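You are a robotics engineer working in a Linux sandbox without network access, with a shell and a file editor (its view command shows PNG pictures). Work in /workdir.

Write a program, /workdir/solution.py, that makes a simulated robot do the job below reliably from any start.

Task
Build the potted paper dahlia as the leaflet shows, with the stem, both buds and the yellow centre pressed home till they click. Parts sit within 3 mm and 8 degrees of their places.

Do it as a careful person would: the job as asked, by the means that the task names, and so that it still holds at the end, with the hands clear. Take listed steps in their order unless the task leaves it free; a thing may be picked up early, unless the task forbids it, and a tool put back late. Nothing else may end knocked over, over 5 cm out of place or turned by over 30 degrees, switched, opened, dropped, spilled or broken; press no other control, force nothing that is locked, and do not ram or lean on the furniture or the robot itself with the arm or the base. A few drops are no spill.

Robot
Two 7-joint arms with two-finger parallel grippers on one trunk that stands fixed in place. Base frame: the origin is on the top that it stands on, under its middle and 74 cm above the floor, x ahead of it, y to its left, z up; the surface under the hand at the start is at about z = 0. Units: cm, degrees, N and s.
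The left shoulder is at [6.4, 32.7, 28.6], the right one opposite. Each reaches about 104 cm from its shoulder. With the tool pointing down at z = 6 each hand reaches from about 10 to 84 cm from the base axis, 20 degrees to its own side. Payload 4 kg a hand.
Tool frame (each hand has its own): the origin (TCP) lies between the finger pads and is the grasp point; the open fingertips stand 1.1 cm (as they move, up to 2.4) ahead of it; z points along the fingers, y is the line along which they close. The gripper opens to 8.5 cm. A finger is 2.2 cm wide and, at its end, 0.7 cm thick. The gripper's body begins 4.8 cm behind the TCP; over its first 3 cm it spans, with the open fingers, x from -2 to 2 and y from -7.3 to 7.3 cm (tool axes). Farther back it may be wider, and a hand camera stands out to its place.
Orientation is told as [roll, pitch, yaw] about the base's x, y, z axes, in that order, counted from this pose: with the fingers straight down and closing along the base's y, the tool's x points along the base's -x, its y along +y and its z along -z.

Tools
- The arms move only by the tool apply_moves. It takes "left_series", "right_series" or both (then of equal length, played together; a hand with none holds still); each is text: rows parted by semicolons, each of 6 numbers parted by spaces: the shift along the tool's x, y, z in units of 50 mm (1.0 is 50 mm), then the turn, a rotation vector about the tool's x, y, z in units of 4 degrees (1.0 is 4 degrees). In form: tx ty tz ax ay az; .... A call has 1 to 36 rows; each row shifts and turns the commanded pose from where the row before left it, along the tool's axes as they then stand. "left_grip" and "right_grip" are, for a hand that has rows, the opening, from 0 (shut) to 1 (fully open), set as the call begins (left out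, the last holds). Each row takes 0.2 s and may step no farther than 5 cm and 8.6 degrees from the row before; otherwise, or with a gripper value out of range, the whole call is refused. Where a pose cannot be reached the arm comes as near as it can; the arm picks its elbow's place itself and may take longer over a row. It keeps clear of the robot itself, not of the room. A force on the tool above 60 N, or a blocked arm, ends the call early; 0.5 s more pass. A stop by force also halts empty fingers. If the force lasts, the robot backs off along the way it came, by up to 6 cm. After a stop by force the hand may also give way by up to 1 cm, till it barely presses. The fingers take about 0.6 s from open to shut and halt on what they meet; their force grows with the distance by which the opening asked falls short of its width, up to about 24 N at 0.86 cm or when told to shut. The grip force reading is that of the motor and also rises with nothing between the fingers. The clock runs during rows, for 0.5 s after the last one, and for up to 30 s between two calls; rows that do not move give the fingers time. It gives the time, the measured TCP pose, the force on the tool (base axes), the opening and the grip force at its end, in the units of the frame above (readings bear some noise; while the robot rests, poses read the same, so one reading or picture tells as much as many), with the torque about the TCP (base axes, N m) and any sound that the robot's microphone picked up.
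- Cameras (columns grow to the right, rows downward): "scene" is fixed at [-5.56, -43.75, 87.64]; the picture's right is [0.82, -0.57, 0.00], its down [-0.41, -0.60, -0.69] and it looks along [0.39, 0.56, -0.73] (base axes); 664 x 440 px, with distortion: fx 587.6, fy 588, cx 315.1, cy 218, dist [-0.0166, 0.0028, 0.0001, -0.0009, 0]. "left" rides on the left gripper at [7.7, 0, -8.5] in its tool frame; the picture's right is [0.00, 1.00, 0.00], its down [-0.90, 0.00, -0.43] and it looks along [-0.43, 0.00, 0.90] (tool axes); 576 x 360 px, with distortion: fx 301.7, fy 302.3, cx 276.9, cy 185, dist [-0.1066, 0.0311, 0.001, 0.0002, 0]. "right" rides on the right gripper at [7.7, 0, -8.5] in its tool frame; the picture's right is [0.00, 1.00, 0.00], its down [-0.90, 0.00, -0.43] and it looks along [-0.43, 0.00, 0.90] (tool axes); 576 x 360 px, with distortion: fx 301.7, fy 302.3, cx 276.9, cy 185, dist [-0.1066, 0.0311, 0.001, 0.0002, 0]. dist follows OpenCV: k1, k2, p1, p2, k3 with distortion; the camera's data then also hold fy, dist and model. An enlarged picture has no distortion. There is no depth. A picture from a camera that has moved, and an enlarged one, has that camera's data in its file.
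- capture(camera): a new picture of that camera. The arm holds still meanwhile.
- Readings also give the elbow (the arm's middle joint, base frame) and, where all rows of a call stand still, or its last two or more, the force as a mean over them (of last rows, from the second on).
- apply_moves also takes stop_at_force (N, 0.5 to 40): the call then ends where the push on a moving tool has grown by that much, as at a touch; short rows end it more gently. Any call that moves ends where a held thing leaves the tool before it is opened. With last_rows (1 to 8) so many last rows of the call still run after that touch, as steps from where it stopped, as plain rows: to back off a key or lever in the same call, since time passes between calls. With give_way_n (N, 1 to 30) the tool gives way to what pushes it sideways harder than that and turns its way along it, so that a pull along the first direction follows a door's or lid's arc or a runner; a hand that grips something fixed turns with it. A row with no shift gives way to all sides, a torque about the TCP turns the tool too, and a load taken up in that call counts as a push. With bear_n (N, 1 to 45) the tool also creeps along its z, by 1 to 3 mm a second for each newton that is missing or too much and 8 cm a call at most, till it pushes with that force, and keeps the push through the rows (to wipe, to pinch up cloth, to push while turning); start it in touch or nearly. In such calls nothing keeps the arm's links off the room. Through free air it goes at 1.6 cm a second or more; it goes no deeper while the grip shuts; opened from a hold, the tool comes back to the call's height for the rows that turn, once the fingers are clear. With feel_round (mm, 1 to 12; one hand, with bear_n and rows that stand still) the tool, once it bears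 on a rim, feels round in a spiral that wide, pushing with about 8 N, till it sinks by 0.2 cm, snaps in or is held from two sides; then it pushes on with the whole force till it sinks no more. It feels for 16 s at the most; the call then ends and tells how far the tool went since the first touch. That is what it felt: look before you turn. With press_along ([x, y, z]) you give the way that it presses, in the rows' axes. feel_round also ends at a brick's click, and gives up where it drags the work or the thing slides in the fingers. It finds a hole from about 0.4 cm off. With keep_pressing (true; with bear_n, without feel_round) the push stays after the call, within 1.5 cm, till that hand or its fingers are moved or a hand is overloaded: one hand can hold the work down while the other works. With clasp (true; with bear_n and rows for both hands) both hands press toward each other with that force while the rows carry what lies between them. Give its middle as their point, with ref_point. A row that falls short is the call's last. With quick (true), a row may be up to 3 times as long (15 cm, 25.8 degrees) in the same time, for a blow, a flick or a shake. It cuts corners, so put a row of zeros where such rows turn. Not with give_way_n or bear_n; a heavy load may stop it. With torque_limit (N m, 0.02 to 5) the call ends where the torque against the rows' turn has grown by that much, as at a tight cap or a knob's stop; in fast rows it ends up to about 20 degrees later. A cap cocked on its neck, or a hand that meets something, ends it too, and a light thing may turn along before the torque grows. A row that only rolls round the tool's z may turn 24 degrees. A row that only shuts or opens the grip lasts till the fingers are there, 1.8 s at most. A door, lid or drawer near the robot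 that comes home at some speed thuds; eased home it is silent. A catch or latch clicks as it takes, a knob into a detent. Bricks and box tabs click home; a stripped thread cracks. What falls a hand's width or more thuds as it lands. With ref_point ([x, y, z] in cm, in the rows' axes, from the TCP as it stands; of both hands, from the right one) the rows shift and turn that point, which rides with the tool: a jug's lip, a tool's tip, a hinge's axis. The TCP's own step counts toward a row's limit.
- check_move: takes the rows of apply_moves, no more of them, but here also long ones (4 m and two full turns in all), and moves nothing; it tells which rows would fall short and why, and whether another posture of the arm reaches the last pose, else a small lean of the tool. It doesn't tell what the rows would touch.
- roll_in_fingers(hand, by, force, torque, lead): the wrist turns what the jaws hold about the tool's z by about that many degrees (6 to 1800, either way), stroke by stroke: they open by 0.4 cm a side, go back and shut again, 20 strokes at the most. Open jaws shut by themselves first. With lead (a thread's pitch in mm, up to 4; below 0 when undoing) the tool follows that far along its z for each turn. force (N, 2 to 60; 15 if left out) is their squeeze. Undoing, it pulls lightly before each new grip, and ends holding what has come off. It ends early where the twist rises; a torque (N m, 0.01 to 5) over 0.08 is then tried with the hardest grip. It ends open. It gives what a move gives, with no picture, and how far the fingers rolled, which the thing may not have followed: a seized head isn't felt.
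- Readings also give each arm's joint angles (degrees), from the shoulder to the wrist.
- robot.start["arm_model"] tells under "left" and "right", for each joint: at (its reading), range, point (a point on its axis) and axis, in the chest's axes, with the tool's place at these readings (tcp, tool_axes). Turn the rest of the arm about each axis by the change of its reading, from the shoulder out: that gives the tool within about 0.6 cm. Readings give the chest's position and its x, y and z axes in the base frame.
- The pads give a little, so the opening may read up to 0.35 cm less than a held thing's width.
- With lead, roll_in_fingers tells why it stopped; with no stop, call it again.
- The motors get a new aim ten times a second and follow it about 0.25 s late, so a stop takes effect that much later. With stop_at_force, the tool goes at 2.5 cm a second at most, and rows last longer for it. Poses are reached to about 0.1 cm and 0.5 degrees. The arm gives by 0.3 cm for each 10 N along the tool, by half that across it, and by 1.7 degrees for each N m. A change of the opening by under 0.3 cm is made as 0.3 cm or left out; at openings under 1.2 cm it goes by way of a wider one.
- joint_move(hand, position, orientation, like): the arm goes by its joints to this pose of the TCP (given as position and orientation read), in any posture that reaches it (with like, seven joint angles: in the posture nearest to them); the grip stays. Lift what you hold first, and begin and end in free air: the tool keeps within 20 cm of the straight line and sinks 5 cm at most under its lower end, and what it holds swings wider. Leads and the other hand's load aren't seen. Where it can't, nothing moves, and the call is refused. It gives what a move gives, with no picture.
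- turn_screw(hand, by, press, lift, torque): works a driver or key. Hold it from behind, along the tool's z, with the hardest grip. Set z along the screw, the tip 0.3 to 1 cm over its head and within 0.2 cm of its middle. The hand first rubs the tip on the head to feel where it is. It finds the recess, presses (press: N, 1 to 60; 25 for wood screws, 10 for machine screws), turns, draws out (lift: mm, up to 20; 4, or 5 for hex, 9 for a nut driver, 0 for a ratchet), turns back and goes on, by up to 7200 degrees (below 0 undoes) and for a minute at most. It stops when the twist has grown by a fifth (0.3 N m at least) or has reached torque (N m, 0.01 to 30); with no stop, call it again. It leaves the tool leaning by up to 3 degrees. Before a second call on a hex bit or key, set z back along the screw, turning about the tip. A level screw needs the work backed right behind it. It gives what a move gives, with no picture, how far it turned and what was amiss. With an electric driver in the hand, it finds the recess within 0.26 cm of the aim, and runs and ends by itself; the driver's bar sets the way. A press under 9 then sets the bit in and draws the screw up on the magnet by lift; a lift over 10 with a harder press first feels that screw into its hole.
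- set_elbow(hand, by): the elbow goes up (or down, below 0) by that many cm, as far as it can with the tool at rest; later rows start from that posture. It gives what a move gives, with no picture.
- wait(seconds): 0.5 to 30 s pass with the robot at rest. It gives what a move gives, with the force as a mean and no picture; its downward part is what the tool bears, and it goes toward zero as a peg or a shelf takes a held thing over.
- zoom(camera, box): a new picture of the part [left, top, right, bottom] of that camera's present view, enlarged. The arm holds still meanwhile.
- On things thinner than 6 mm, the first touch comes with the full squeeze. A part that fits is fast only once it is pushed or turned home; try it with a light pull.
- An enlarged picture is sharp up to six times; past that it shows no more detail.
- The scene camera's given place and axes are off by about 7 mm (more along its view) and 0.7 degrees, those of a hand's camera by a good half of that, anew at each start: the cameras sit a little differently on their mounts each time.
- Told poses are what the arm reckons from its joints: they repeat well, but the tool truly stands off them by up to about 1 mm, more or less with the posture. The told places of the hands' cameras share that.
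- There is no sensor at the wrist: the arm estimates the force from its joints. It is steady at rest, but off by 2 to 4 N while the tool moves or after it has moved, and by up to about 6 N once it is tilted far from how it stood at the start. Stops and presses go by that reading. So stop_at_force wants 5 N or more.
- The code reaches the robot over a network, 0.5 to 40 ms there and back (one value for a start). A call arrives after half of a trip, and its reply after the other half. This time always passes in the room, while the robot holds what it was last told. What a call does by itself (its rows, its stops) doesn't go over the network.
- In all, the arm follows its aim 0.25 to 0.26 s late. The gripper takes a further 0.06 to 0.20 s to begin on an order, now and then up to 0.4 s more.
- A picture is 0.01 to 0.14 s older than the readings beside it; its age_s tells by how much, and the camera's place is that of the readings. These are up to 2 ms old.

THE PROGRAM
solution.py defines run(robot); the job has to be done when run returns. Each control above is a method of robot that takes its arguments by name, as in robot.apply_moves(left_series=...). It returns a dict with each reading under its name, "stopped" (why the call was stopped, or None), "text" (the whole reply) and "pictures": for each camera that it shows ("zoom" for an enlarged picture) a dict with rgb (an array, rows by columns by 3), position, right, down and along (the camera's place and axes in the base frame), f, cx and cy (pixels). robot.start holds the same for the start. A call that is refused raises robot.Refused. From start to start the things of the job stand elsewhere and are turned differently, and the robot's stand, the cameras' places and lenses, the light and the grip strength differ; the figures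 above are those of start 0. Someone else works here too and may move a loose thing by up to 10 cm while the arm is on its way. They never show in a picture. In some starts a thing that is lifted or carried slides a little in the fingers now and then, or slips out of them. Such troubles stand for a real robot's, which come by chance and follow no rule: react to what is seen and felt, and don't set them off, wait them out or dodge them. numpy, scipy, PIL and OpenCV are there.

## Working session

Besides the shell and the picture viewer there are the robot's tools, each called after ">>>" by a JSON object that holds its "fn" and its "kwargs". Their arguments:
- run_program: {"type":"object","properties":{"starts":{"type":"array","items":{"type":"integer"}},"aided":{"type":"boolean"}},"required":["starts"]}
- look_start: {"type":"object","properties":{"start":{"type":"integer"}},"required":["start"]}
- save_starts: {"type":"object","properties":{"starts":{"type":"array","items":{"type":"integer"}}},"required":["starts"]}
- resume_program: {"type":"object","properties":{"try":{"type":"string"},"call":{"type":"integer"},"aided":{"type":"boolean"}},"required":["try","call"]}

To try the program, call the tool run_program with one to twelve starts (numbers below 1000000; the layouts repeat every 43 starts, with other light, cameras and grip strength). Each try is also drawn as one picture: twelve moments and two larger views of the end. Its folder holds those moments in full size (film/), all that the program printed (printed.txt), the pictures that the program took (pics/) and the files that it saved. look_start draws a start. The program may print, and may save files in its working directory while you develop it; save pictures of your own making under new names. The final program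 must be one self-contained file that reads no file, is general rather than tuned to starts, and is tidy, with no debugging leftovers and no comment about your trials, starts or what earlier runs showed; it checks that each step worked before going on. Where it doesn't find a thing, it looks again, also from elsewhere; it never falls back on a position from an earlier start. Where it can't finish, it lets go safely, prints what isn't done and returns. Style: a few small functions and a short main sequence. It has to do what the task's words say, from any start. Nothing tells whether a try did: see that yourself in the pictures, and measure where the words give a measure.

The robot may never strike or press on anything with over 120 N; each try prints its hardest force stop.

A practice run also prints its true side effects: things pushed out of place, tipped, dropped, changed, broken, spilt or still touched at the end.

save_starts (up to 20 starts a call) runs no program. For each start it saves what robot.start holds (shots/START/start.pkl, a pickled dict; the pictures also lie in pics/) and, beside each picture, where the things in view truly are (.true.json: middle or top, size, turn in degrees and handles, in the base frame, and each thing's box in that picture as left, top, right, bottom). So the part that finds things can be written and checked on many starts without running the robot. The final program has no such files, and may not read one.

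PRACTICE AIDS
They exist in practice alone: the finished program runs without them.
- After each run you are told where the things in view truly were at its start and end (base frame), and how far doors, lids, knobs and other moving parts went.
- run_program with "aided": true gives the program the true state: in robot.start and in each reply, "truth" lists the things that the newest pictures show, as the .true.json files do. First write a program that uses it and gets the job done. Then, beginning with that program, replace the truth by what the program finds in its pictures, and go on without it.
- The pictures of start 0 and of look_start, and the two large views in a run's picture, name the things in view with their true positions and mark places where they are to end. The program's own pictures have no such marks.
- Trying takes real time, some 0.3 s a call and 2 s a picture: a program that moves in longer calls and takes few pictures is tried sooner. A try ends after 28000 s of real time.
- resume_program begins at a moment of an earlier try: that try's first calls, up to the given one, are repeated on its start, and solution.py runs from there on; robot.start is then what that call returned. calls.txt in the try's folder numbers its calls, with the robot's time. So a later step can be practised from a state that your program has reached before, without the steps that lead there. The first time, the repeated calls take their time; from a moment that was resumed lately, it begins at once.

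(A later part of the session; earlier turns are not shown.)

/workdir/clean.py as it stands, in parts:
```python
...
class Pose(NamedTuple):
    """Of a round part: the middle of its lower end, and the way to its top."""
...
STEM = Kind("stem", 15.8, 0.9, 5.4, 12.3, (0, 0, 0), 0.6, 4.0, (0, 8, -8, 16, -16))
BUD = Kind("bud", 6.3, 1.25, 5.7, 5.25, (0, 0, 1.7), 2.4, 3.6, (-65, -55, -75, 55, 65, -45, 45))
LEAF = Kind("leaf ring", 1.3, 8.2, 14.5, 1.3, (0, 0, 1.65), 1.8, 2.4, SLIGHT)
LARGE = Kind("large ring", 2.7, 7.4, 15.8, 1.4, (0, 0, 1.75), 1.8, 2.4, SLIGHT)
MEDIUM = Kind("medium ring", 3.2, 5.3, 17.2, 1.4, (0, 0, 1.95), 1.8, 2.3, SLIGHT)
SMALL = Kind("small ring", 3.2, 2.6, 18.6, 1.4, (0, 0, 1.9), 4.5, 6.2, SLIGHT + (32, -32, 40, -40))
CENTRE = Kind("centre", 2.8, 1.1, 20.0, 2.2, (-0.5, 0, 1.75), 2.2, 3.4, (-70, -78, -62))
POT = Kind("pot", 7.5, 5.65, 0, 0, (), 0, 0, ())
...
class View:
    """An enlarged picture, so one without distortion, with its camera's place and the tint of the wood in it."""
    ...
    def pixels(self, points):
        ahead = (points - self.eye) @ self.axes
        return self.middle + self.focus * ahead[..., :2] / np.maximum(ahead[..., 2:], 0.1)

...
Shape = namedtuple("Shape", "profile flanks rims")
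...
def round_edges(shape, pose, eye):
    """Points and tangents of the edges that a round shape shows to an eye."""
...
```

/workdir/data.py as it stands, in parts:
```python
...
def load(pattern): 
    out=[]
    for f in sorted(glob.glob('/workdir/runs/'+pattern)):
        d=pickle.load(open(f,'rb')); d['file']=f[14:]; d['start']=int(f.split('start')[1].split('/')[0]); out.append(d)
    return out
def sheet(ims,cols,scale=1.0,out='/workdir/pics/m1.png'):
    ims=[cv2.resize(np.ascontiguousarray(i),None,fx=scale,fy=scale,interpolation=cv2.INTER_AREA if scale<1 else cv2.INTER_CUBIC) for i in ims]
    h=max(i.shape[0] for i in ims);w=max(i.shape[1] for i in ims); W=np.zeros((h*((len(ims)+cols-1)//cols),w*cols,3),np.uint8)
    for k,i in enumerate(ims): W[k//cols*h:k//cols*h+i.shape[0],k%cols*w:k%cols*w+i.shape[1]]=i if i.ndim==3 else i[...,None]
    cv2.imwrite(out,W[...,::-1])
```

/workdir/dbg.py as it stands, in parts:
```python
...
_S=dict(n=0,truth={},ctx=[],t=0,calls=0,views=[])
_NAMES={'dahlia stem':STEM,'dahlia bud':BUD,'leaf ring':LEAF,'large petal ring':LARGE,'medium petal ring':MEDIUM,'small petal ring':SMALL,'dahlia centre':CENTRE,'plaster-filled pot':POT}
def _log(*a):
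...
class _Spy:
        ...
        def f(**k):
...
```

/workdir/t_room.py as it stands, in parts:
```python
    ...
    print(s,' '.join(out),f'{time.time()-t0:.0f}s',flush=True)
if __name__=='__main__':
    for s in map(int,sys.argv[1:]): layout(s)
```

```bash
cd /workdir && cut -c1-220 runs/023_start0/log.txt; echo; cut -c1-220 runs/023_start1/log.txt
```

```text
[  9   21] pot v3 (41.04 15.24 0.00) (-0.16 0.99 0.00) q 0.64
[ 10   21] measure v4 left leaf ring 0.5 q 0.67 mid (14.15 50.48 0.65) tilt 0 az -180 ERR (-0.35 -0.42 -0.05) tilt 0 yaw 18.0
[ 11   21] measure v5 left large ring 0.5 q 0.68 mid (24.94 -5.43 1.35) tilt 0 az -180 ERR (-0.06 -0.13 0.05) tilt 0 yaw -87.0
[ 12   21] measure v6 left medium ring 0.5 q 0.69 mid (45.57 30.59 1.60) tilt 0 az -180 ERR (-0.13 -0.11 -0.00) tilt 0 yaw -83.0
[ 13   21] measure v7 left small ring 0.5 q 0.69 mid (29.28 25.85 1.60) tilt 0 az -180 ERR (-0.12 -0.25 -0.00) tilt 0 yaw 118.0
[ 14   21] measure v8 left bud 0.5 q 0.57 mid (17.61 8.26 0.80) tilt 79 az -127 ERR (0.01 -0.14 -0.00) tilt 79 yaw -126.0
[ 15   21] measure v9 left centre 0.5 q 0.48 mid (53.31 4.16 1.05) tilt 84 az -155 ERR (0.01 -0.24 0.05) tilt 84 yaw -155.0
[ 18   30] measure v11 left stem 0.5 q 0.08 mid (19.10 54.11 8.60) tilt 0 az -180 ERR (-29.70 66.01 -0.00) tilt 0 yaw -81.0
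[ 19   30] measure v12 left stem 0.5 q 0.09 mid (22.03 50.03 8.60) tilt 0 az -180 ERR (-26.77 61.93 -0.00) tilt 0 yaw -81.0
[ 20   30] measure v13 left stem 0.5 q 0.07 mid (12.46 45.80 8.60) tilt 0 az -180 ERR (-36.34 57.70 0.00) tilt 0 yaw -81.0
[ 26   40] measure v16 right bud 0.5 q 0.63 mid (41.32 -23.28 0.80) tilt 79 az -40 ERR (-0.08 0.12 0.00) tilt 79 yaw -40.0
[ 27   40] measure v17 right stem 0.5 q 0.50 mid (48.82 -11.78 8.60) tilt 0 az -180 ERR (0.02 0.12 0.00) tilt 0 yaw -81.0
[ 29   45] TAKE stem 1 cost 0.8 lean -0 (48.8 -11.8 13.0)
[ 33   58] measure v19 left stem 0.3 q 0.57 mid (48.80 -11.94 8.61) tilt 0 az -180 ERR (-0.00 -0.04 0.01) tilt 0 yaw -81.0
[ 35   61]     left {'stop_at_force': 6} (48.75 -11.95 13.72) F (-2 -0 -0) gap 4.05 heard None | None
[ 36   63]     left {'stop_at_force': 6} (48.73 -11.92 12.98) F (-1 0 0) gap 4.05 heard None | None
[ 40   68] grip v20 stem q 0.40 at (0.54 -0.07 0.34) lean (0.3 -0.2) mid (33.94 3.06 40.21) tilt 0 az 166 ERR (-0.26 -0.54 1.11) tilt 0 yaw -75.0
[ 42   73] carried cost 0.6 (41.4 15.7 18.0)
[ 44   74] seat v21 q 0.38 (40.92 15.36 5.40) moved (-0.13 0.12 0.00) ERR (-0.18 -0.14) tilt 0
[ 45   74] grip v22 stem q 0.40 at (0.55 -0.05 0.35) lean (0.2 -0.5) mid (41.05 15.27 18.28) tilt 1 az 90 ERR (-0.45 -0.53 1.08) tilt 0 yaw -90.0
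[ 47   77]     left {'stop_at_force': 6} (41.41 15.81 21.11) F (2 2 2) gap 0.57 heard None | stopped in row 5 (left hand): the force on the tool changed by as much as was asked; the commanded pose now li
[ 48   80]     left {'bear_n': 9, 'feel_round': 5} (41.34 15.72 19.14) F (-2 -0 1) gap 0.57 heard None | stopped in row 3 (left hand): it sank and bears again, or is held from two sides; the commanded pose is now th
[ 49   82] entered, left 1.0832423333843018
[ 50   84]     left {'bear_n': 30} (41.38 15.68 16.93) F (-6 3 26) gap 0.57 heard snap | None
[ 54   91] TAKE bud 1 cost 0.1 lean -65 (39.4 -21.7 2.9)
[ 57   97] measure v23 left bud 0.3 q 0.54 mid (41.32 -23.29 0.81) tilt 79 az -40 ERR (-0.08 0.11 0.01) tilt 79 yaw -40.0
[ 59  100]     left {'stop_at_force': 6} (39.32 -21.59 3.65) F (-2 -1 0) gap 3.6 heard None | None
[ 60  102]     left {'stop_at_force': 6} (39.39 -21.66 2.89) F (-2 0 2) gap 3.6 heard None | None
[ 64  107] grip v24 bud q 0.48 at (-0.12 -0.02 2.11) lean (-69.7 0.1) mid (35.72 -18.58 36.76) tilt 84 az -40 ERR (0.02 0.02 -0.14) tilt 79 yaw -50.0
[ 65  107] REFUSED joint_move it found no way there; nothing moved
[ 68  125] carried cost 0.7 (40.0 11.0 11.8)
[ 70  126] seat v25 q 0.63 (41.61 12.49 5.70) moved (0.21 0.09 0.00) 
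[ 71  126] grip v26 bud q 0.42 at (-0.17 -0.00 2.32) lean (-71.7 0.4) mid (41.52 12.47 13.53) tilt 2 az -148 ERR (0.22 0.17 -0.17) tilt 5 yaw -137.0
[ 73  131]     left {'stop_at_force': 6} (40.22 11.07 11.79) F (1 1 4) gap 2.49 heard None | None
[ 73  131] entered, left 0.0722333429003767
[ 74  134]     left {'bear_n': 26} (40.34 11.14 10.67) F (0 3 20) gap 2.49 heard snap | None
[ 78  140] TAKE bud 1 cost 2.4 lean -75 (19.2 9.8 2.9)
[ 81  147] measure v27 left bud 0.3 q 0.58 mid (17.80 8.52 0.80) tilt 79 az -127 ERR (0.20 0.12 -0.00) tilt 79 yaw -126.0
[ 83  150]     left {'stop_at_force': 6} (19.36 10.15 3.59) F (-0 1 1) gap 3.6 heard None | None
[ 84  152]     left {'stop_at_force': 6} (19.28 10.17 2.83) F (-2 1 1) gap 3.6 heard None | None
[ 88  156] grip v28 bud q 0.59 at (-0.27 0.03 1.89) lean (-76.1 0.5) mid (22.82 6.66 36.82) tilt 80 az -127 ERR (-0.08 -0.04 -0.18) tilt 79 yaw -127.0
[ 89  156] REFUSED joint_move it found no way there; nothing moved
[ 92  172] carried cost 1.1 (41.1 20.1 11.7)
[ 94  173] seat v29 q 0.57 (40.73 18.38 5.70) moved (0.08 -0.03 0.00) 
[ 95  173] grip v30 bud q 0.46 at (-0.30 0.03 2.05) lean (-77.7 0.4) mid (40.69 18.32 13.54) tilt 1 az 77 ERR (-0.01 -0.28 -0.16) tilt 1 yaw 65.0
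[ 97  178]     left {'stop_at_force': 6} (41.28 20.19 11.67) F (-5 -1 3) gap 2.4 heard None | None
[ 97  178] entered, left 0.002640848402432297
[ 98  180]     left {'bear_n': 26} (41.21 20.05 10.96) F (-5 -2 23) gap 2.4 heard snap | None
[102  186] TAKE leaf ring 1 cost 2.6 lean 18 (14.4 50.9 2.9)
[105  197] measure v31 left leaf ring 0.3 q 0.60 mid (14.22 50.92 0.65) tilt 0 az -180 ERR (-0.28 0.02 -0.05) tilt 0 yaw 18.0
[107  200]     left {'stop_at_force': 6} (14.42 51.38 3.72) F (-1 1 0) gap 2.43 heard None | None
[108  202]     left {'stop_at_force': 6} (14.46 51.41 3.18) F (-1 0 -0) gap 2.43 heard None | stopped in row 7 (left hand): the force on the tool changed by as much as was asked; the commanded pose now li
[113  207] grip v32 leaf ring q 0.43 at (-0.19 0.01 2.26) lean (13.9 -0.3) mid (14.07 50.09 36.25) tilt 4 az -112 ERR (-0.53 -0.41 -0.25) tilt 1 yaw 18.0
[115  214] carried cost 0.0 (41.6 16.0 18.0)
[121  219] seat v34 q 0.41 (41.09 15.56 14.50) moved (-0.12 0.15 0.00) ERR (-0.01 0.06) tilt 0
[122  219] grip v35 leaf ring q 0.45 at (-0.30 0.01 2.46) lean (12.6 -0.0) mid (41.05 15.26 24.70) tilt 1 az -127 ERR (-0.55 -0.54 -0.40) tilt 3 yaw 26.0
[124  223]     left {'stop_at_force': 6} (41.56 16.24 24.52) F (-3 1 0) gap 1.77 heard None | stopped in row 10 (left hand): the force on the tool changed by as much as was asked; the commanded pose now l
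[125  230]     left {'bear_n': 9, 'feel_round': 5} (41.47 16.20 23.64) F (-1 -2 0) gap 1.65 heard None | stopped in row 3 (left hand): it sank and bears again, or is held from two sides; the commanded pose is now th
[126  232] entered, left 5.523518344563257
[129  236] TAKE large ring 1 cost 0.0 lean -0 (24.9 -5.4 3.1)
[132  243] measure v36 left large ring 0.3 q 0.69 mid (25.13 -5.30 1.36) tilt 0 az -180 ERR (0.13 0.00 0.06) tilt 0 yaw -87.0
[134  246]     left {'stop_at_force': 6} (25.14 -5.30 3.92) F (1 0 -1) gap 2.4 heard None | None
[135  248]     left {'stop_at_force': 6} (25.15 -5.28 3.24) F (2 0 1) gap 2.4 heard None | stopped in row 7 (left hand): the force on the tool changed by as much as was asked; the commanded pose now li
[140  254] grip v37 large ring q 0.39 at (-0.16 -0.00 1.95) lean (-6.4 -0.4) mid (24.65 -5.29 37.01) tilt 7 az -178 ERR (-0.05 0.11 -0.09) tilt 0 yaw -88.0
[142  257] carried cost 0.0 (41.0 15.6 19.2)
[148  263] seat v39 q 0.36 (41.19 15.57 15.80) moved (0.10 0.01 0.00) ERR (0.09 0.07) tilt 0
[149  263] grip v40 large ring q 0.51 at (-0.30 0.01 2.07) lean (-5.3 -0.0) mid (40.96 15.59 25.37) tilt 1 az 22 ERR (-0.14 0.19 -0.33) tilt 7 yaw -82.0
[151  267]     left {'stop_at_force': 6} (41.34 15.56 24.51) F (-1 -0 0) gap 1.77 heard None | stopped in row 8 (left hand): the force on the tool changed by as much as was asked; the commanded pose now li
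[152  274]     left {'bear_n': 9, 'feel_round': 5} (41.08 15.42 19.01) F (-1 -0 1) gap 1.77 heard None | stopped in row 3 (left hand): it sank and bears again, or is held from two sides; the commanded pose is now th
[153  276] entered, left -0.28399093076053106
[156  280] TAKE medium ring 1 cost 0.2 lean -0 (45.6 30.6 3.3)
[159  284] measure v41 left medium ring 0.3 q 0.67 mid (45.73 30.89 1.60) tilt 0 az -180 ERR (0.03 0.19 0.00) tilt 0 yaw -83.0
[161  288]     left {'stop_at_force': 6} (45.73 30.90 4.10) F (-1 0 0) gap 2.37 heard None | None
[162  290]     left {'stop_at_force': 6} (45.75 30.90 3.43) F (-1 -0 5) gap 2.4 heard None | None
[166  294] grip v42 medium ring q 0.39 at (-0.09 0.00 2.00) lean (-1.5 -0.5) mid (45.48 30.57 37.25) tilt 2 az -127 ERR (-0.02 0.17 0.05) tilt 1 yaw -82.0
[167  296]     left {} (42.25 17.83 39.01) F (2 -0 -0) gap 0.0 heard None | stopped (left hand): the held thing left the tool; the commanded pose is now the measured one
[167  296] TROUBLE carry the medium ring slipped out of the fingers
[182  334] measure v48 left medium ring 0.5 q 0.28 mid (46.64 8.40 1.60) tilt 0 az -180 ERR (4.64 -11.90 -17.50) tilt 13 yaw -119.0
[182  334] TROUBLE build_in no hand can bring the medium ring to its place
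[183  336] TROUBLE build_in no hand can bring the medium ring to its place
[184  338] TROUBLE build_in no hand can bring the medium ring to its place
[185  339] TROUBLE build_in no hand can bring the medium ring to its place
[186  341] TROUBLE build_in no hand can bring the medium ring to its place
[188  355] END real 460 cpu 25 pictures 48

[  9   28] pot v3 (28.98 -5.49 0.00) (0.54 0.84 0.00) q 0.40
[ 10   28] measure v4 left leaf ring 0.5 q 0.68 mid (47.69 39.25 0.65) tilt 0 az -180 ERR (0.29 -0.55 -0.05) tilt 0 yaw 97.0
[ 11   28] measure v5 left medium ring 0.5 q 0.71 mid (39.30 18.05 1.60) tilt 0 az -180 ERR (0.10 -0.15 -0.00) tilt 0 yaw -6.0
[ 12   28] measure v6 left small ring 0.5 q 0.69 mid (15.57 6.72 1.60) tilt 0 az -180 ERR (0.17 -0.08 -0.00) tilt 0 yaw 116.0
[ 13   28] measure v7 left bud 0.5 q 0.54 mid (53.99 -1.65 0.79) tilt 79 az 157 ERR (0.29 -0.25 -0.01) tilt 80 yaw 102.0
[ 14   28] measure v8 left centre 0.5 q 0.53 mid (46.95 -2.48 1.05) tilt 84 az -7 ERR (0.15 -0.18 0.05) tilt 84 yaw 64.0
[ 15   28] measure v9 left stem 0.5 q 0.09 mid (49.68 29.62 8.60) tilt 0 az -180 ERR (7.18 54.62 -0.00) tilt 0 yaw -90.0
[ 18   37] measure v11 left stem 0.5 q 0.09 mid (44.76 32.33 8.60) tilt 0 az -180 ERR (2.26 57.33 0.00) tilt 0 yaw -90.0
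[ 19   37] measure v12 left stem 0.5 q 0.09 mid (41.34 41.90 8.60) tilt 0 az -180 ERR (-1.16 66.90 0.00) tilt 0 yaw -90.0
[ 20   37] measure v13 left stem 0.5 q 0.07 mid (49.38 33.04 8.60) tilt 0 az -180 ERR (6.88 58.04 0.00) tilt 0 yaw -90.0
[ 21   37] measure v14 left stem 0.5 q 0.09 mid (45.58 44.64 8.60) tilt 0 az -180 ERR (3.08 69.64 0.00) tilt 0 yaw -90.0
[ 27   48] measure v17 right large ring 0.5 q 0.73 mid (22.21 -36.31 1.35) tilt 0 az -180 ERR (0.11 0.19 0.05) tilt 0 yaw -95.0
[ 28   48] measure v18 right bud 0.5 q 0.60 mid (50.90 -19.11 0.80) tilt 79 az 8 ERR (-0.00 0.09 -0.00) tilt 79 yaw 9.0
[ 29   48] measure v19 right stem 0.5 q 0.44 mid (42.59 -24.91 8.61) tilt 0 az -180 ERR (0.09 0.09 0.01) tilt 0 yaw -90.0
[ 31   53] TAKE bud -1 cost 1.6 lean 79 (55.8 -2.7 2.9)
[ 34   60] measure v21 right bud 0.3 q 0.52 mid (53.77 -1.42 0.75) tilt 79 az 157 ERR (0.07 -0.02 -0.05) tilt 80 yaw 102.0
[ 36   63]     right {'stop_at_force': 6} (55.57 -2.56 3.61) F (0 1 3) gap 3.64 heard None | None
[ 37   64]     right {'stop_at_force': 6} (55.62 -2.47 2.84) F (2 3 1) gap 3.64 heard None | None
[ 38   66]     right {} (55.62 -2.47 2.84) F (2 3 1) gap 2.16 heard crack | None
[ 41   69] grip v22 bud q 0.51 at (-0.19 -0.03 2.10) lean (76.4 0.2) mid (52.26 -6.45 36.48) tilt 76 az 157 ERR (0.26 -0.05 -0.52) tilt 80 yaw 175.0
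[ 43   75] carried cost 0.0 (23.7 16.9 3.3)
[ 43   75] PUT DOWN bud (19.1 19.2 0.2)
[ 45   78]     right {'stop_at_force': 6} (23.64 16.81 4.05) F (1 3 2) gap 2.08 heard None | None
[ 46   79]     right {'stop_at_force': 6} (23.66 17.06 3.20) F (-0 1 1) gap 2.08 heard None | None
[ 51   84] measure v24 right bud 0.5 q 0.46 mid (21.81 18.32 0.79) tilt 79 az 159 ERR (0.01 0.02 -0.01) tilt 80 yaw 106.0
[ 51   84] TAKE centre 1 cost 0.0 lean -79 (45.5 -2.3 2.8)
[ 55   98] measure v25 left centre 0.3 q 0.52 mid (46.71 -2.33 1.05) tilt 84 az -7 ERR (-0.09 -0.03 0.05) tilt 84 yaw 64.0
[ 57  102]     left {'stop_at_force': 6} (45.20 -2.17 3.60) F (2 -0 -0) gap 3.44 heard None | None
[ 58  103]     left {'stop_at_force': 6} (45.30 -2.20 2.79) F (2 0 -1) gap 3.44 heard None | None
[ 62  108] grip v26 centre q 0.59 at (-0.50 0.00 1.49) lean (-75.9 -0.6) mid (44.31 -2.12 37.52) tilt 81 az -6 ERR (-0.19 0.08 0.12) tilt 83 yaw 67.0
[ 64  112] carried cost 2.1 (44.5 3.2 2.5)
[ 64  112] PUT DOWN centre (47.4 2.8 0.9)
[ 66  115]     left {'stop_at_force': 6} (44.40 3.18 3.28) F (3 -1 -1) gap 2.2 heard None | None
[ 67  117]     left {'stop_at_force': 6} (44.51 3.18 2.66) F (1 -0 0) gap 2.2 heard None | stopped in row 7 (left hand): the force on the tool changed by as much as was asked; the commanded pose now li
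[ 72  122] measure v28 left centre 0.5 q 0.54 mid (45.96 2.81 1.05) tilt 84 az -8 ERR (-0.24 -0.19 0.05) tilt 83 yaw 66.0
[ 72  122] TAKE stem -1 cost 0.5 lean -0 (42.6 -24.9 13.0)
[ 76  146] measure v29 right stem 0.3 q 0.56 mid (42.46 -25.01 8.63) tilt 0 az -180 ERR (-0.04 -0.01 0.03) tilt 0 yaw -90.0
[ 78  150]     right {'stop_at_force': 6} (42.45 -25.05 13.83) F (-1 0 1) gap 4.04 heard None | None
[ 79  151]     right {'stop_at_force': 6} (42.45 -25.00 12.99) F (1 0 1) gap 4.04 heard None | None
[ 83  156] grip v30 stem q 0.45 at (0.00 -0.03 0.04) lean (0.6 0.4) mid (42.58 -24.97 40.56) tilt 1 az -86 ERR (-0.02 -0.07 0.06) tilt 0 yaw -90.0
[ 85  173] carried cost 0.3 (29.0 -5.5 17.7)
[ 87  174] seat v31 q 0.38 (28.66 -5.44 5.40) moved (-0.32 0.04 0.00) ERR (-0.14 -0.04) tilt 0
[ 88  174] grip v32 stem q 0.41 at (0.01 0.01 0.03) lean (0.6 -0.2) mid (28.89 -5.42 18.37) tilt 1 az 98 ERR (-0.11 -0.02 0.07) tilt 1 yaw -135.0
[ 90  180]     right {'stop_at_force': 6} (28.70 -5.39 17.92) F (-0 0 7) gap 0.6 heard None | None
[ 90  180] entered, left 0.1938886338921091
[ 91  182]     right {'bear_n': 30} (28.85 -5.35 16.91) F (-4 -4 30) gap 0.6 heard snap | None
[ 95  189] TAKE bud 1 cost 0.0 lean -65 (48.5 -19.5 2.8)
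[ 99  204] measure v33 left bud 0.3 q 0.54 mid (50.80 -19.48 0.80) tilt 79 az 12 ERR (-0.10 -0.08 -0.00) tilt 79 yaw -48.0
[101  207]     left {'stop_at_force': 6} (48.20 -19.98 3.61) F (3 -0 1) gap 3.56 heard None | None
[102  208]     left {'stop_at_force': 6} (48.30 -19.98 2.80) F (1 0 -1) gap 3.56 heard None | None
[103  209]     left {} (48.31 -19.98 2.85) F (2 1 -1) gap 2.0 heard crack | None
[106  214] grip v34 bud q 0.39 at (-0.15 -0.08 1.46) lean (-61.0 1.0) mid (39.97 -13.23 37.06) tilt 75 az 11 ERR (-0.13 -0.13 0.16) tilt 79 yaw -45.0
[107  214] REFUSED joint_move it found no way there; nothing moved
[110  222] carried cost 0.3 (31.1 -2.0 11.8)
[112  223] seat v35 q 0.68 (30.45 -2.94 5.70) moved (0.16 -0.01 0.00) 
[113  223] grip v36 bud q 0.67 at (0.14 -0.02 1.69) lean (-53.1 -2.3) mid (29.70 -3.33 13.80) tilt 9 az -156 ERR (-0.40 -0.33 0.20) tilt 4 yaw 30.0
[115  226]     left {'stop_at_force': 6} (31.47 -1.88 13.61) F (-1 1 4) gap 1.92 heard None | stopped in row 7 (left hand): the force on the tool changed by as much as was asked; the commanded pose now li
[116  242]     left {'bear_n': 9, 'feel_round': 5} (30.88 -1.78 9.90) F (-2 1 4) gap 1.92 heard None | stopped in row 3 (left hand): it sank and bears again, or is held from two sides; the commanded pose is now th
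[117  244] entered, left -1.9296265632900944
[118  247]     left {'bear_n': 26} (30.92 -1.77 9.86) F (-3 6 25) gap 1.92 heard None | None
[120  251]     left {'bear_n': 34} (30.97 -1.77 9.83) F (-2 6 34) gap 1.92 heard None | None
[124  257] TAKE bud 1 cost 1.4 lean -65 (24.1 17.4 2.8)
[127  268] measure v37 left bud 0.3 q 0.43 mid (21.96 18.24 0.78) tilt 79 az 158 ERR (0.16 -0.06 -0.02) tilt 80 yaw 106.0
[129  271]     left {'stop_at_force': 6} (24.43 17.30 3.57) F (2 0 1) gap 3.56 heard None | None
[130  272]     left {'stop_at_force': 6} (24.34 17.34 2.78) F (2 1 2) gap 3.56 heard None | None
[134  277] grip v38 bud q 0.34 at (-0.51 0.06 1.66) lean (-62.6 -1.1) mid (28.40 15.83 37.00) tilt 77 az 160 ERR (-0.10 0.03 -0.10) tilt 81 yaw 103.0
[136  286] carried cost 1.6 (26.0 -8.3 12.2)
[138  287] seat v39 q 0.58 (27.44 -7.90 5.70) moved (0.25 0.07 0.00) 
[139  287] grip v40 bud q 0.41 at (-0.82 0.06 1.78) lean (-60.2 -1.0) mid (27.21 -7.96 13.30) tilt 2 az 20 ERR (0.11 0.04 -0.50) tilt 4 yaw -179.0
[141  291]     left {'stop_at_force': 6} (26.32 -8.16 13.69) F (3 -0 -2) gap 2.12 heard None | stopped in row 12 (left hand): the force on the tool changed by as much as was asked; the commanded pose now l
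[141  291] entered, left 1.140908772208132
[142  294]     left {'bear_n': 26} (26.78 -8.08 12.39) F (8 1 20) gap 2.08 heard None | None
[144  298]     left {'bear_n': 34} (26.66 -8.06 9.59) F (4 3 35) gap 0.92 heard None | None
[148  304] TAKE leaf ring 1 cost 0.0 lean -0 (47.7 39.3 2.9)
[151  315] measure v41 left leaf ring 0.3 q 0.63 mid (47.46 39.53 0.66) tilt 0 az -180 ERR (0.06 -0.27 -0.04) tilt 0 yaw 97.0
[153  318]     left {'stop_at_force': 6} (47.43 39.51 3.78) F (2 -0 1) gap 2.36 heard None | None
[154  320]     left {'stop_at_force': 6} (47.50 39.53 2.98) F (1 1 2) gap 2.36 heard None | None
[158  325] grip v42 leaf ring q 0.45 at (-0.27 -0.00 1.94) lean (-5.8 0.3) mid (47.32 39.24 36.45) tilt 6 az 177 ERR (-0.18 -0.36 -0.25) tilt 1 yaw 98.0
[160  332] carried cost 0.0 (29.1 -5.4 17.8)
[166  337] seat v44 q 0.33 (29.05 -5.29 14.50) moved (-0.02 0.09 0.00) ERR (0.05 0.11) tilt 0
[167  337] grip v45 leaf ring q 0.44 at (-0.30 -0.00 2.00) lean (-8.2 0.4) mid (29.01 -5.33 24.83) tilt 3 az 180 ERR (-0.19 -0.33 -0.37) tilt 5 yaw 98.0
[169  341]     left {'stop_at_force': 6} (29.08 -5.33 24.29) F (2 0 1) gap 1.76 heard None | stopped in row 9 (left hand): the force on the tool changed by as much as was asked; the commanded pose now li
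[170  358]     left {'bear_n': 9, 'feel_round': 5} (29.29 -4.89 24.34) F (-1 -2 8) gap 1.76 heard None | None
[178  366] seat v47 q 0.36 (28.99 -5.42 14.50) moved (-0.06 -0.13 0.00) ERR (0.09 -0.02) tilt 0
[179  366] grip v48 leaf ring q 0.43 at (-0.31 0.00 2.02) lean (-9.7 0.7) mid (29.05 -5.23 24.89) tilt 1 az 180 ERR (-0.15 -0.43 -0.31) tilt 7 yaw 98.0
[181  370]     left {'stop_at_force': 6} (28.95 -5.41 24.28) F (0 2 1) gap 1.76 heard None | stopped in row 9 (left hand): the force on the tool changed by as much as was asked; the commanded pose now li
[182  387]     left {'bear_n': 9, 'feel_round': 5} (28.59 -5.31 24.28) F (5 0 6) gap 1.76 heard None | None
[190  396] seat v50 q 0.39 (28.95 -5.46 14.50) moved (-0.03 -0.04 0.00) ERR (0.05 -0.06) tilt 0
[191  396] grip v51 leaf ring q 0.44 at (-0.32 0.01 2.03) lean (-9.4 1.0) mid (29.01 -5.31 24.77) tilt 0 az 64 ERR (-0.19 -0.31 -0.33) tilt 8 yaw 99.0
[193  399]     left {'stop_at_force': 6} (29.01 -5.31 24.31) F (2 -0 1) gap 1.76 heard None | stopped in row 8 (left hand): the force on the tool changed by as much as was asked; the commanded pose now li
[194  416]     left {'bear_n': 9, 'feel_round': 5} (29.17 -4.94 24.33) F (-0 -3 8) gap 1.76 heard None | None
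[196  419] TROUBLE enter the leaf ring does not go in
[199  428] PUT DOWN leaf ring (47.5 39.5 0.0)
[201  431]     left {'stop_at_force': 6} (47.44 39.58 4.21) F (2 0 -1) gap 1.76 heard None | None
[202  433]     left {'stop_at_force': 6} (47.50 39.59 3.29) F (1 0 0) gap 1.76 heard None | None
[207  438] measure v53 left leaf ring 0.5 q 0.67 mid (48.04 39.67 0.65) tilt 0 az -180 ERR (0.24 -0.23 -0.05) tilt 0 yaw 100.0
[207  438] TAKE leaf ring 1 cost 0.0 lean -0 (48.0 39.7 2.9)
[210  443] measure v54 left leaf ring 0.3 q 0.63 mid (47.91 39.57 0.66) tilt 0 az -180 ERR (0.11 -0.33 -0.04) tilt 0 yaw 100.0
[212  446]     left {'stop_at_force': 6} (47.94 39.59 3.83) F (0 2 1) gap 2.36 heard None | None
[213  448]     left {'stop_at_force': 6} (47.91 39.53 2.99) F (2 2 3) gap 2.36 heard None | None
[217  453] grip v55 leaf ring q 0.41 at (0.13 0.00 1.49) lean (-1.3 0.6) mid (48.10 39.62 36.86) tilt 1 az 154 ERR (0.30 -0.38 0.26) tilt 0 yaw 113.0
[219  459] carried cost 0.0 (28.8 -5.4 17.3)
[225  464] seat v57 q 0.37 (28.94 -5.25 14.50) moved (-0.01 0.21 0.00) ERR (0.04 0.15) tilt 0
[226  464] grip v58 leaf ring q 0.41 at (0.16 0.00 1.45) lean (-2.3 0.6) mid (28.96 -5.41 24.91) tilt 1 az -168 ERR (0.26 -0.31 0.31) tilt 1 yaw 113.0
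[228  474]     left {'stop_at_force': 6} (28.67 -5.28 19.17) F (4 -1 1) gap 1.64 heard None | None
[229  477]     left {'stop_at_force': 6} (28.70 -5.31 17.49) F (3 -1 1) gap 1.64 heard None | stopped in row 14 (left hand): the force on the tool changed by as much as was asked; the commanded pose now l
[229  477] entered, left 0.25865769149097195
[232  482] TAKE large ring 1 cost 0.0 lean 6 (22.3 -36.2 3.1)
[235  490] measure v59 left large ring 0.3 q 0.70 mid (22.10 -36.38 1.37) tilt 0 az -180 ERR (-0.00 0.12 0.07) tilt 0 yaw -95.0
[237  493]     left {'stop_at_force': 6} (22.26 -36.26 3.98) F (0 0 2) gap 2.4 heard None | None
[238  495]     left {'stop_at_force': 6} (22.18 -36.24 3.26) F (1 -0 4) gap 2.4 heard None | None
[242  500] grip v60 large ring q 0.43 at (0.15 0.00 1.66) lean (2.5 -0.1) mid (17.92 -20.12 37.32) tilt 3 az -117 ERR (0.12 0.18 0.12) tilt 2 yaw -96.0
[244  506] carried cost 0.0 (28.9 -5.3 18.9)
[250  512] seat v62 q 0.47 (28.86 -5.20 15.80) moved (-0.09 0.05 0.00) ERR (0.06 0.20) tilt 0
[251  512] grip v63 large ring q 0.44 at (0.17 0.00 1.64) lean (1.6 0.1) mid (28.94 -5.19 25.55) tilt 1 az 174 ERR (0.24 0.01 0.15) tilt 2 yaw -156.0
[253  521]     left {'stop_at_force': 6} (28.58 -5.23 19.48) F (3 -1 0) gap 1.68 heard None | None
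[254  522]     left {'stop_at_force': 6} (28.66 -5.25 19.04) F (5 0 2) gap 1.68 heard None | stopped in row 5 (left hand): the force on the tool changed by as much as was asked; the commanded pose now li
[254  522] entered, left 0.21300122004281322
[257  526] TAKE medium ring 1 cost 0.2 lean -0 (39.3 18.1 3.3)
[260  538] measure v64 left medium ring 0.3 q 0.68 mid (39.11 18.17 1.61) tilt 0 az -180 ERR (-0.09 -0.03 0.01) tilt 0 yaw -6.0
[262  541]     left {'stop_at_force': 6} (39.09 18.19 4.11) F (2 1 1) gap 2.4 heard None | None
[263  543]     left {'stop_at_force': 6} (39.17 18.18 3.42) F (1 1 5) gap 2.4 heard None | None
[267  548] grip v65 medium ring q 0.49 at (0.15 0.00 1.78) lean (-3.2 0.2) mid (39.18 17.93 37.40) tilt 3 az 52 ERR (-0.22 -0.07 0.20) tilt 0 yaw -7.0
[269  558] carried cost 0.0 (28.6 -5.2 20.4)
[275  564] seat v67 q 0.43 (28.79 -5.14 17.20) moved (-0.06 0.06 0.00) ERR (0.09 0.16) tilt 0
[276  564] grip v68 medium ring q 0.40 at (0.15 0.00 1.76) lean (-2.2 0.4) mid (28.83 -5.14 25.88) tilt 1 az -8 ERR (0.23 -0.04 0.28) tilt 3 yaw 113.0
[278  572]     left {'stop_at_force': 6} (28.51 -5.22 20.58) F (3 -1 1) gap 1.68 heard None | stopped in row 32 (left hand): the force on the tool changed by as much as was asked; the commanded pose now l
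[278  572] entered, left 0.24672701316287973
[281  576] TAKE small ring -1 cost 0.0 lean -0 (15.6 6.7 3.3)
[285  601] measure v69 right small ring 0.3 q 0.62 mid (15.39 6.80 1.60) tilt 0 az -180 ERR (-0.01 0.00 0.00) tilt 0 yaw 116.0
[287  604]     right {'stop_at_force': 6} (15.36 6.75 4.01) F (-0 0 3) gap 6.2 heard None | None
[288  606]     right {'stop_at_force': 6} (15.38 6.80 3.11) F (-1 -0 2) gap 6.2 heard None | None
[289  608]     right {} (15.37 6.79 3.22) F (-2 -1 4) gap 4.44 heard crack | None
[292  612] grip v70 small ring q 0.39 at (-0.25 0.01 2.20) lean (-2.1 -0.2) mid (15.34 6.58 37.03) tilt 2 az -141 ERR (-0.26 -0.12 -0.37) tilt 0 yaw 116.0
[294  615] carried cost 0.0 (29.0 -5.1 22.2)
[300  621] seat v72 q 0.52 (28.71 -5.36 18.60) moved (-0.08 -0.22 0.00) ERR (0.01 -0.06) tilt 0
[301  621] grip v73 small ring q 0.54 at (-0.75 0.02 2.91) lean (-9.1 -0.4) mid (28.41 -5.11 25.02) tilt 7 az 180 ERR (-0.69 -0.01 -1.18) tilt 2 yaw 87.0
[303  626]     right {'stop_at_force': 6} (29.12 -5.31 24.57) F (0 0 2) gap 4.44 heard None | stopped in row 15 (right hand): the force on the tool changed by as much as was asked; the commanded pose now 
[303  626] entered, left 1.5804153048921366
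[306  630] TAKE centre 1 cost 5.5 lean -78 (44.5 3.3 2.8)
[310  646] measure v74 left centre 0.3 q 0.52 mid (46.08 2.96 1.04) tilt 84 az -7 ERR (-0.12 -0.04 0.04) tilt 83 yaw 66.0
[312  650]     left {'stop_at_force': 6} (44.59 3.55 3.57) F (2 3 1) gap 3.36 heard None | None
[313  651]     left {'stop_at_force': 6} (44.69 3.42 2.78) F (1 0 1) gap 3.36 heard None | None
[317  656] grip v75 centre q 0.40 at (-0.56 0.08 1.59) lean (-72.7 -3.7) mid (43.43 8.61 37.36) tilt 78 az -4 ERR (-0.07 0.01 0.06) tilt 77 yaw 68.0
[319  662] carried cost 0.3 (29.7 -4.4 23.2)
[321  663] seat v76 q 0.28 (28.65 -5.33 20.00) moved (-0.06 0.03 0.00) ERR (-0.05 -0.03) tilt 0
[322  663] grip v77 centre q 0.37 at (-0.80 0.03 1.65) lean (-71.0 -5.8) mid (28.70 -5.33 25.32) tilt 3 az 176 ERR (0.00 -0.03 0.02) tilt 12 yaw 59.0
[324  666]     left {'stop_at_force': 6} (29.54 -4.39 24.70) F (-1 2 3) gap 2.08 heard None | stopped in row 7 (left hand): the force on the tool changed by as much as was asked; the commanded pose now li
[325  670]     left {'bear_n': 9, 'feel_round': 5} (29.60 -4.49 23.86) F (-3 4 4) gap 2.08 heard None | stopped in row 3 (left hand): it sank and bears again, or is held from two sides; the commanded pose is now th
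[326  672] entered, left 0.5278963728404271
[327  674]     left {'bear_n': 24} (29.50 -4.50 23.32) F (-2 3 24) gap 2.08 heard None | None
[329  678]     left {'bear_n': 32} (29.47 -4.60 23.26) F (-2 2 32) gap 2.08 heard None | None
[334  688] END real 1017 cpu 31 pictures 77
```

View /workdir/runs/023_start0/film.png

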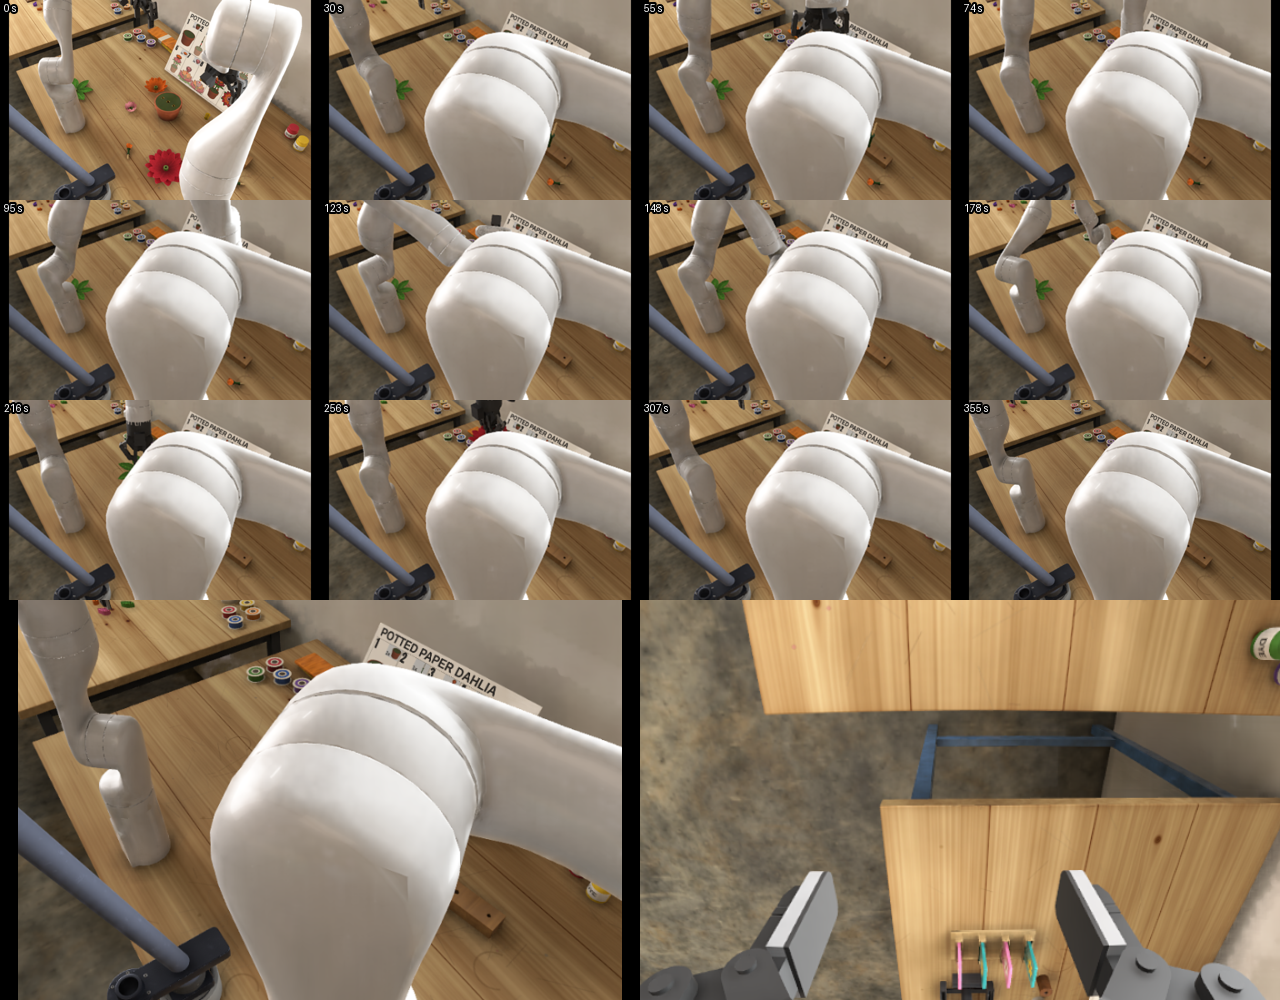

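```bash
cd /workdir && cat data.py tv.py | head -60; head -50 runs/023_start1/calls.txt | cut -c1-200; ls runs/023_start1 | head -20
```

```text
import glob,pickle,numpy as np,cv2
def load(pattern): 
    out=[]
    for f in sorted(glob.glob('/workdir/runs/'+pattern)):
        d=pickle.load(open(f,'rb')); d['file']=f[14:]; d['start']=int(f.split('start')[1].split('/')[0]); out.append(d)
    return out
def sheet(ims,cols,scale=1.0,out='/workdir/pics/m1.png'):
    ims=[cv2.resize(np.ascontiguousarray(i),None,fx=scale,fy=scale,interpolation=cv2.INTER_AREA if scale<1 else cv2.INTER_CUBIC) for i in ims]
    h=max(i.shape[0] for i in ims);w=max(i.shape[1] for i in ims); W=np.zeros((h*((len(ims)+cols-1)//cols),w*cols,3),np.uint8)
    for k,i in enumerate(ims): W[k//cols*h:k//cols*h+i.shape[0],k%cols*w:k%cols*w+i.shape[1]]=i if i.ndim==3 else i[...,None]
    cv2.imwrite(out,W[...,::-1])
from data import *
import os
exec(''.join(open('/workdir/src/'+f).read() for f in ('a_model.py','b_plan.py','d_edges.py','e_find.py')))
KINDS={k.name:k for k in ORDER}
NAMES={'dahlia stem':STEM,'dahlia bud':BUD,'leaf ring':LEAF,'large petal ring':LARGE,'medium petal ring':MEDIUM,'small petal ring':SMALL,'dahlia centre':CENTRE}
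AL=unit(np.array([-0.431,0,0.902])); MOUNT=(np.array([7.7,0,-8.5]),np.c_[Y,np.cross(AL,Y),AL])
def local(d):
    return View(d,*MOUNT,np.array([.2,.37,4.8]))
_cal=pickle.load(open('/workdir/cal.pkl','rb')) if os.path.exists('/workdir/cal.pkl') else {}
def cal(d):
    key=(d['file'].split('/')[0],d['hand'])
    if key not in _cal:
        f=[f for f in load(key[0]+'/*fing.pkl') if f['hand']==d['hand']][0]; _cal[key]=fit_camera(local(f)); pickle.dump(_cal,open('/workdir/cal.pkl','wb'))
    return _cal[key]
_wood={}
def view(d):
    if 'dist' in d:
        K=np.array([[d['f'],0,d['cx']],[0,d['fy'],d['cy']],[0,0,1]]); K2=K.copy(); K2[0,0]=K2[1,1]=274
        d=dict(d,rgb=cv2.undistort(d['rgb'],K,np.array(d['dist']),None,K2),f=274)
    v=local(d); e,A=cal(d); p,R=d['pose']; v.eye=p+R@e; v.axes=R@A
    key=(d['file'].split('/')[0],d['hand'])
    if key not in _wood:
        _wood[key]=0; w=view([f for f in load(key[0]+'/*survey.pkl') if f['hand']==d['hand']][0]); P=TABLE[::7]; P=P[w.shows(w.pixels(P))&(P[:,0]>10)&(P[:,0]<55)]; _wood[key]=np.median(w.sample(w.tints,w.pixels(P)),0)
    v.wood=_wood[key]; return v
def tpose(t,k):
    az,ti=np.radians([t['yaw']+180,t['tilt']]); a=np.array([np.cos(az)*np.sin(ti),np.sin(az)*np.sin(ti),np.cos(ti)])
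    return Pose(np.array(t['centre'])-a*k.length/2,a)
def overlay(v,P,size=None,z=2):
    U=v.pixels(P); c=(U.max(0)+U.min(0))/2; size=size or np.ptp(U,axis=0).max()*1.25+10; z=400/size
    M=np.array([[z,0,200-z*c[0]],[0,z,200-z*c[1]]]); im=cv2.warpAffine(v.rgb,M,(400,400),flags=cv2.INTER_CUBIC); im=(255*np.clip(im/255,0,1)**.75).astype(np.uint8)
    for u in (U-c)*z+200: cv2.circle(im,tuple(np.round(u*16).astype(int)),16,(0,255,255),-1,cv2.LINE_AA,4)
    return im
1 1.8 s apply_moves
2 2.9 s apply_moves
3 18.5 s joint_move
4 22.4 s joint_move
5 28.0 s joint_move
6 28.1 s zoom
7 28.4 s zoom
8 28.4 s zoom
9 28.5 s zoom
10 30.4 s zoom
11 30.7 s zoom
12 31.0 s zoom
13 31.4 s zoom
14 31.7 s zoom
15 33.2 s zoom
16 37.1 s joint_move
17 37.1 s zoom
18 37.5 s zoom
19 37.8 s zoom
20 38.2 s zoom
21 38.5 s zoom
22 41.7 s joint_move
23 47.5 s joint_move
24 47.5 s zoom
25 47.8 s zoom
26 47.9 s zoom
27 48.0 s zoom
28 48.3 s zoom
29 48.5 s zoom
30 53.1 s joint_move
31 53.1 s zoom
32 57.4 s joint_move
33 59.7 s apply_moves
34 59.8 s zoom
35 60.9 s apply_moves
36 62.8 s apply_moves
37 64.5 s apply_moves
38 65.5 s apply_moves
39 66.6 s apply_moves
40 69.3 s apply_moves
41 69.4 s zoom
42 72.4 s joint_move
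43 74.7 s apply_moves
44 75.7 s apply_moves
45 77.6 s apply_moves
46 79.3 s apply_moves
47 80.4 s apply_moves
48 81.6 s apply_moves
49 84.5 s apply_moves
50 84.5 s zoom
calls.txt
film
film.png
fits.pkl
log.txt
pics
printed.txt
solution.py
v001.pkl
v002.pkl
v003.pkl
v004.pkl
v005.pkl
v006.pkl
v007.pkl
v008.pkl
v009.pkl
v010.pkl
v011.pkl
v012.pkl
```

```bash
cd /workdir && cat > lv.py <<'E'
"""live-run helpers"""
import pickle,glob,sys,numpy as np,cv2
from data import sheet
from clean import *
import clean as c
NAMES={'dahlia stem':STEM,'dahlia bud':BUD,'leaf ring':LEAF,'large petal ring':LARGE,'medium petal ring':MEDIUM,'small petal ring':SMALL,'dahlia centre':CENTRE,'plaster-filled pot':POT}
KINDS={k.name:k for k in NAMES.values()}
def V(run,n):
    d=pickle.load(open(f'/workdir/runs/{run}/v{n:03d}.pkl','rb')); v=View(d,d['eye'],d['axes'],d['wood']); v.d=d; return v
def fits(run):
    out=[]
    with open(f'/workdir/runs/{run}/fits.pkl','rb') as f:
        while True:
            try: out.append(pickle.load(f))
            except EOFError: return out
def draw(v,P=None,col=(0,255,255),gamma=.75,label=None,im=None):
    if im is None: im=(255*np.clip(v.rgb/255,0,1)**gamma).astype(np.uint8).copy()
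    if P is not None:
        for u in v.pixels(P):
            if np.abs(u).max()<5000: cv2.circle(im,tuple(int(x) for x in np.round(u*16)),20,col,-1,cv2.LINE_AA,4)
    if label: cv2.putText(im,label,(4,16),0,.55,(255,255,255),2); cv2.putText(im,label,(4,16),0,.55,(0,0,0),1)
    return im
def show(items,cols=3,scale=.75):
    ims=[]
    for run,n in items:
        v=V(run,n); F=[f for f in fits(run) if n in f['views']]; P=None
        if F: f=max(F,key=lambda f:f['match']); P=round_edges(Shape(*f['shape']),Pose(*f['pose']),v.eye)[0]
        ims.append(draw(v,P,label=f'{run[4:]} v{n}'))
    sheet(ims,cols,scale)
if __name__=='__main__':
    it=[];run=None
    for a in sys.argv[1:]:
        if 'start' in a: run=a
        else: it.append((run,int(a)))
    show(it)
E
python3 lv.py 023_start0 32 35 37 42 023_start1 42 55 60 65 70 73 75 77
```

```text
(no output)
```

View /workdir/pics/m1.png

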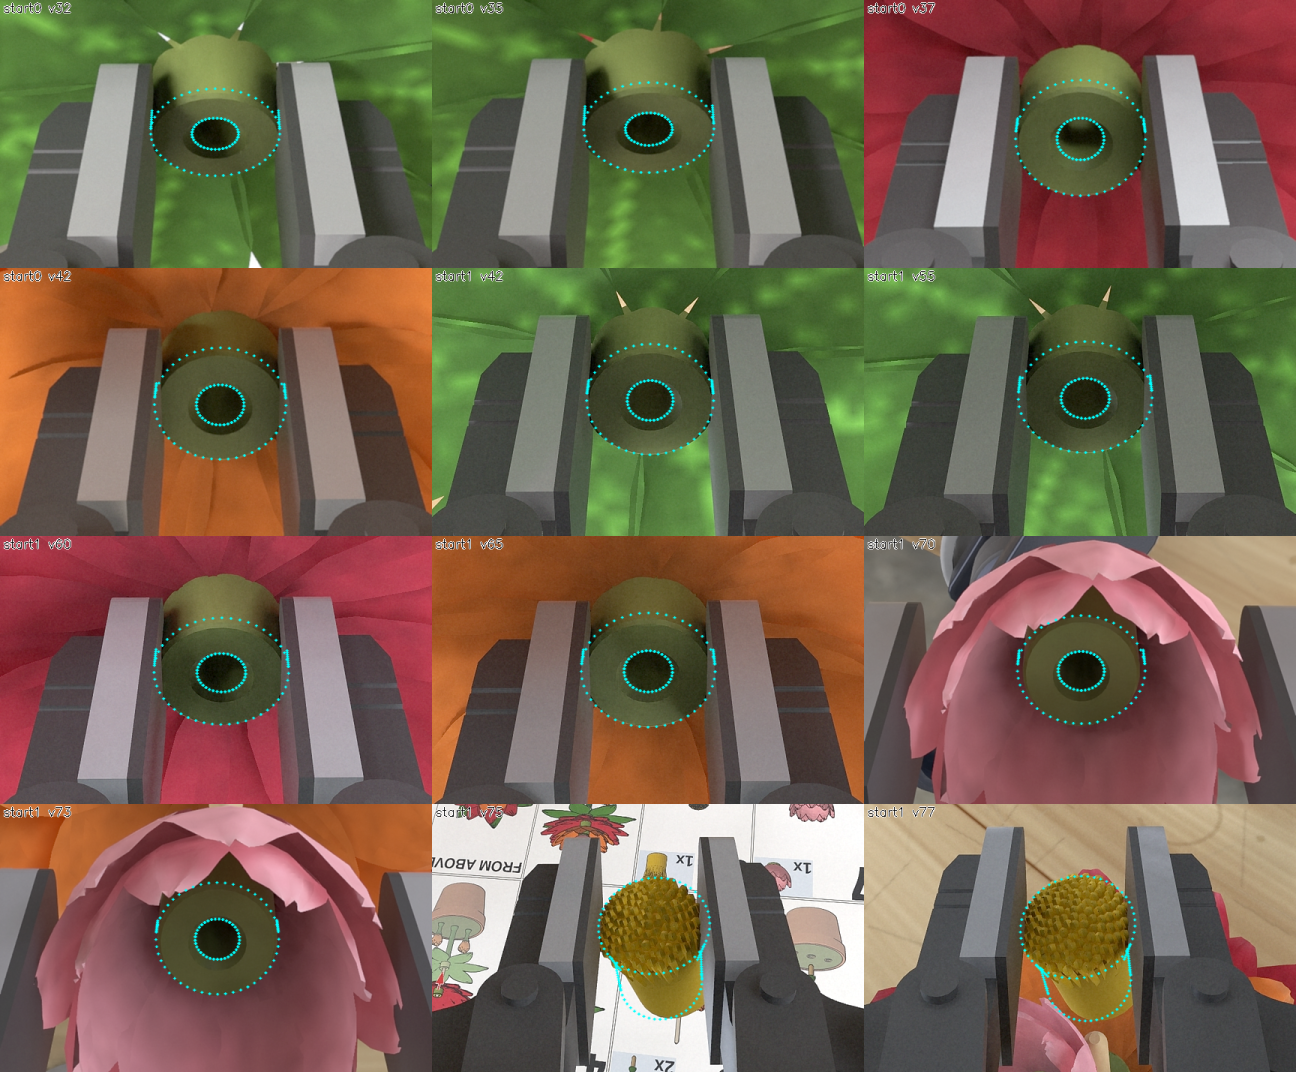

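```bash
cd /workdir && cat > solution.py <<'E'
def run(robot):
    s=robot.start
    h='right'
    g0=s[h+'_finger_gap']
    widths=[2.6,2.5,2.4,2.3,2.2,2.1,2.0,1.9,1.8,1.6,1.4,1.0,0] if g0<5 else [5.3,5.1,5.0,4.9,4.8,4.7,4.6,4.5,4.4,4.3,4.2,4.0,3.8,3.5,0]
    for w in widths:
        d=robot.apply_moves(**{h+'_series':'0 0 0 0 0 0',h+'_grip':w/8.5})
        d2=robot.wait(seconds=1.5)
        print(w,'gap',d[h+'_finger_gap'],d2[h+'_finger_gap'],'force',d[h+'_finger_force'],d2[h+'_finger_force'],d.get('heard'),d2.get('heard'))
        if w==widths[3]: print(d['text'][:900])
        robot.apply_moves(**{h+'_series':'0 0 0 0 0 0',h+'_grip':g0/8.5})
E
```

```text
(no output)
```

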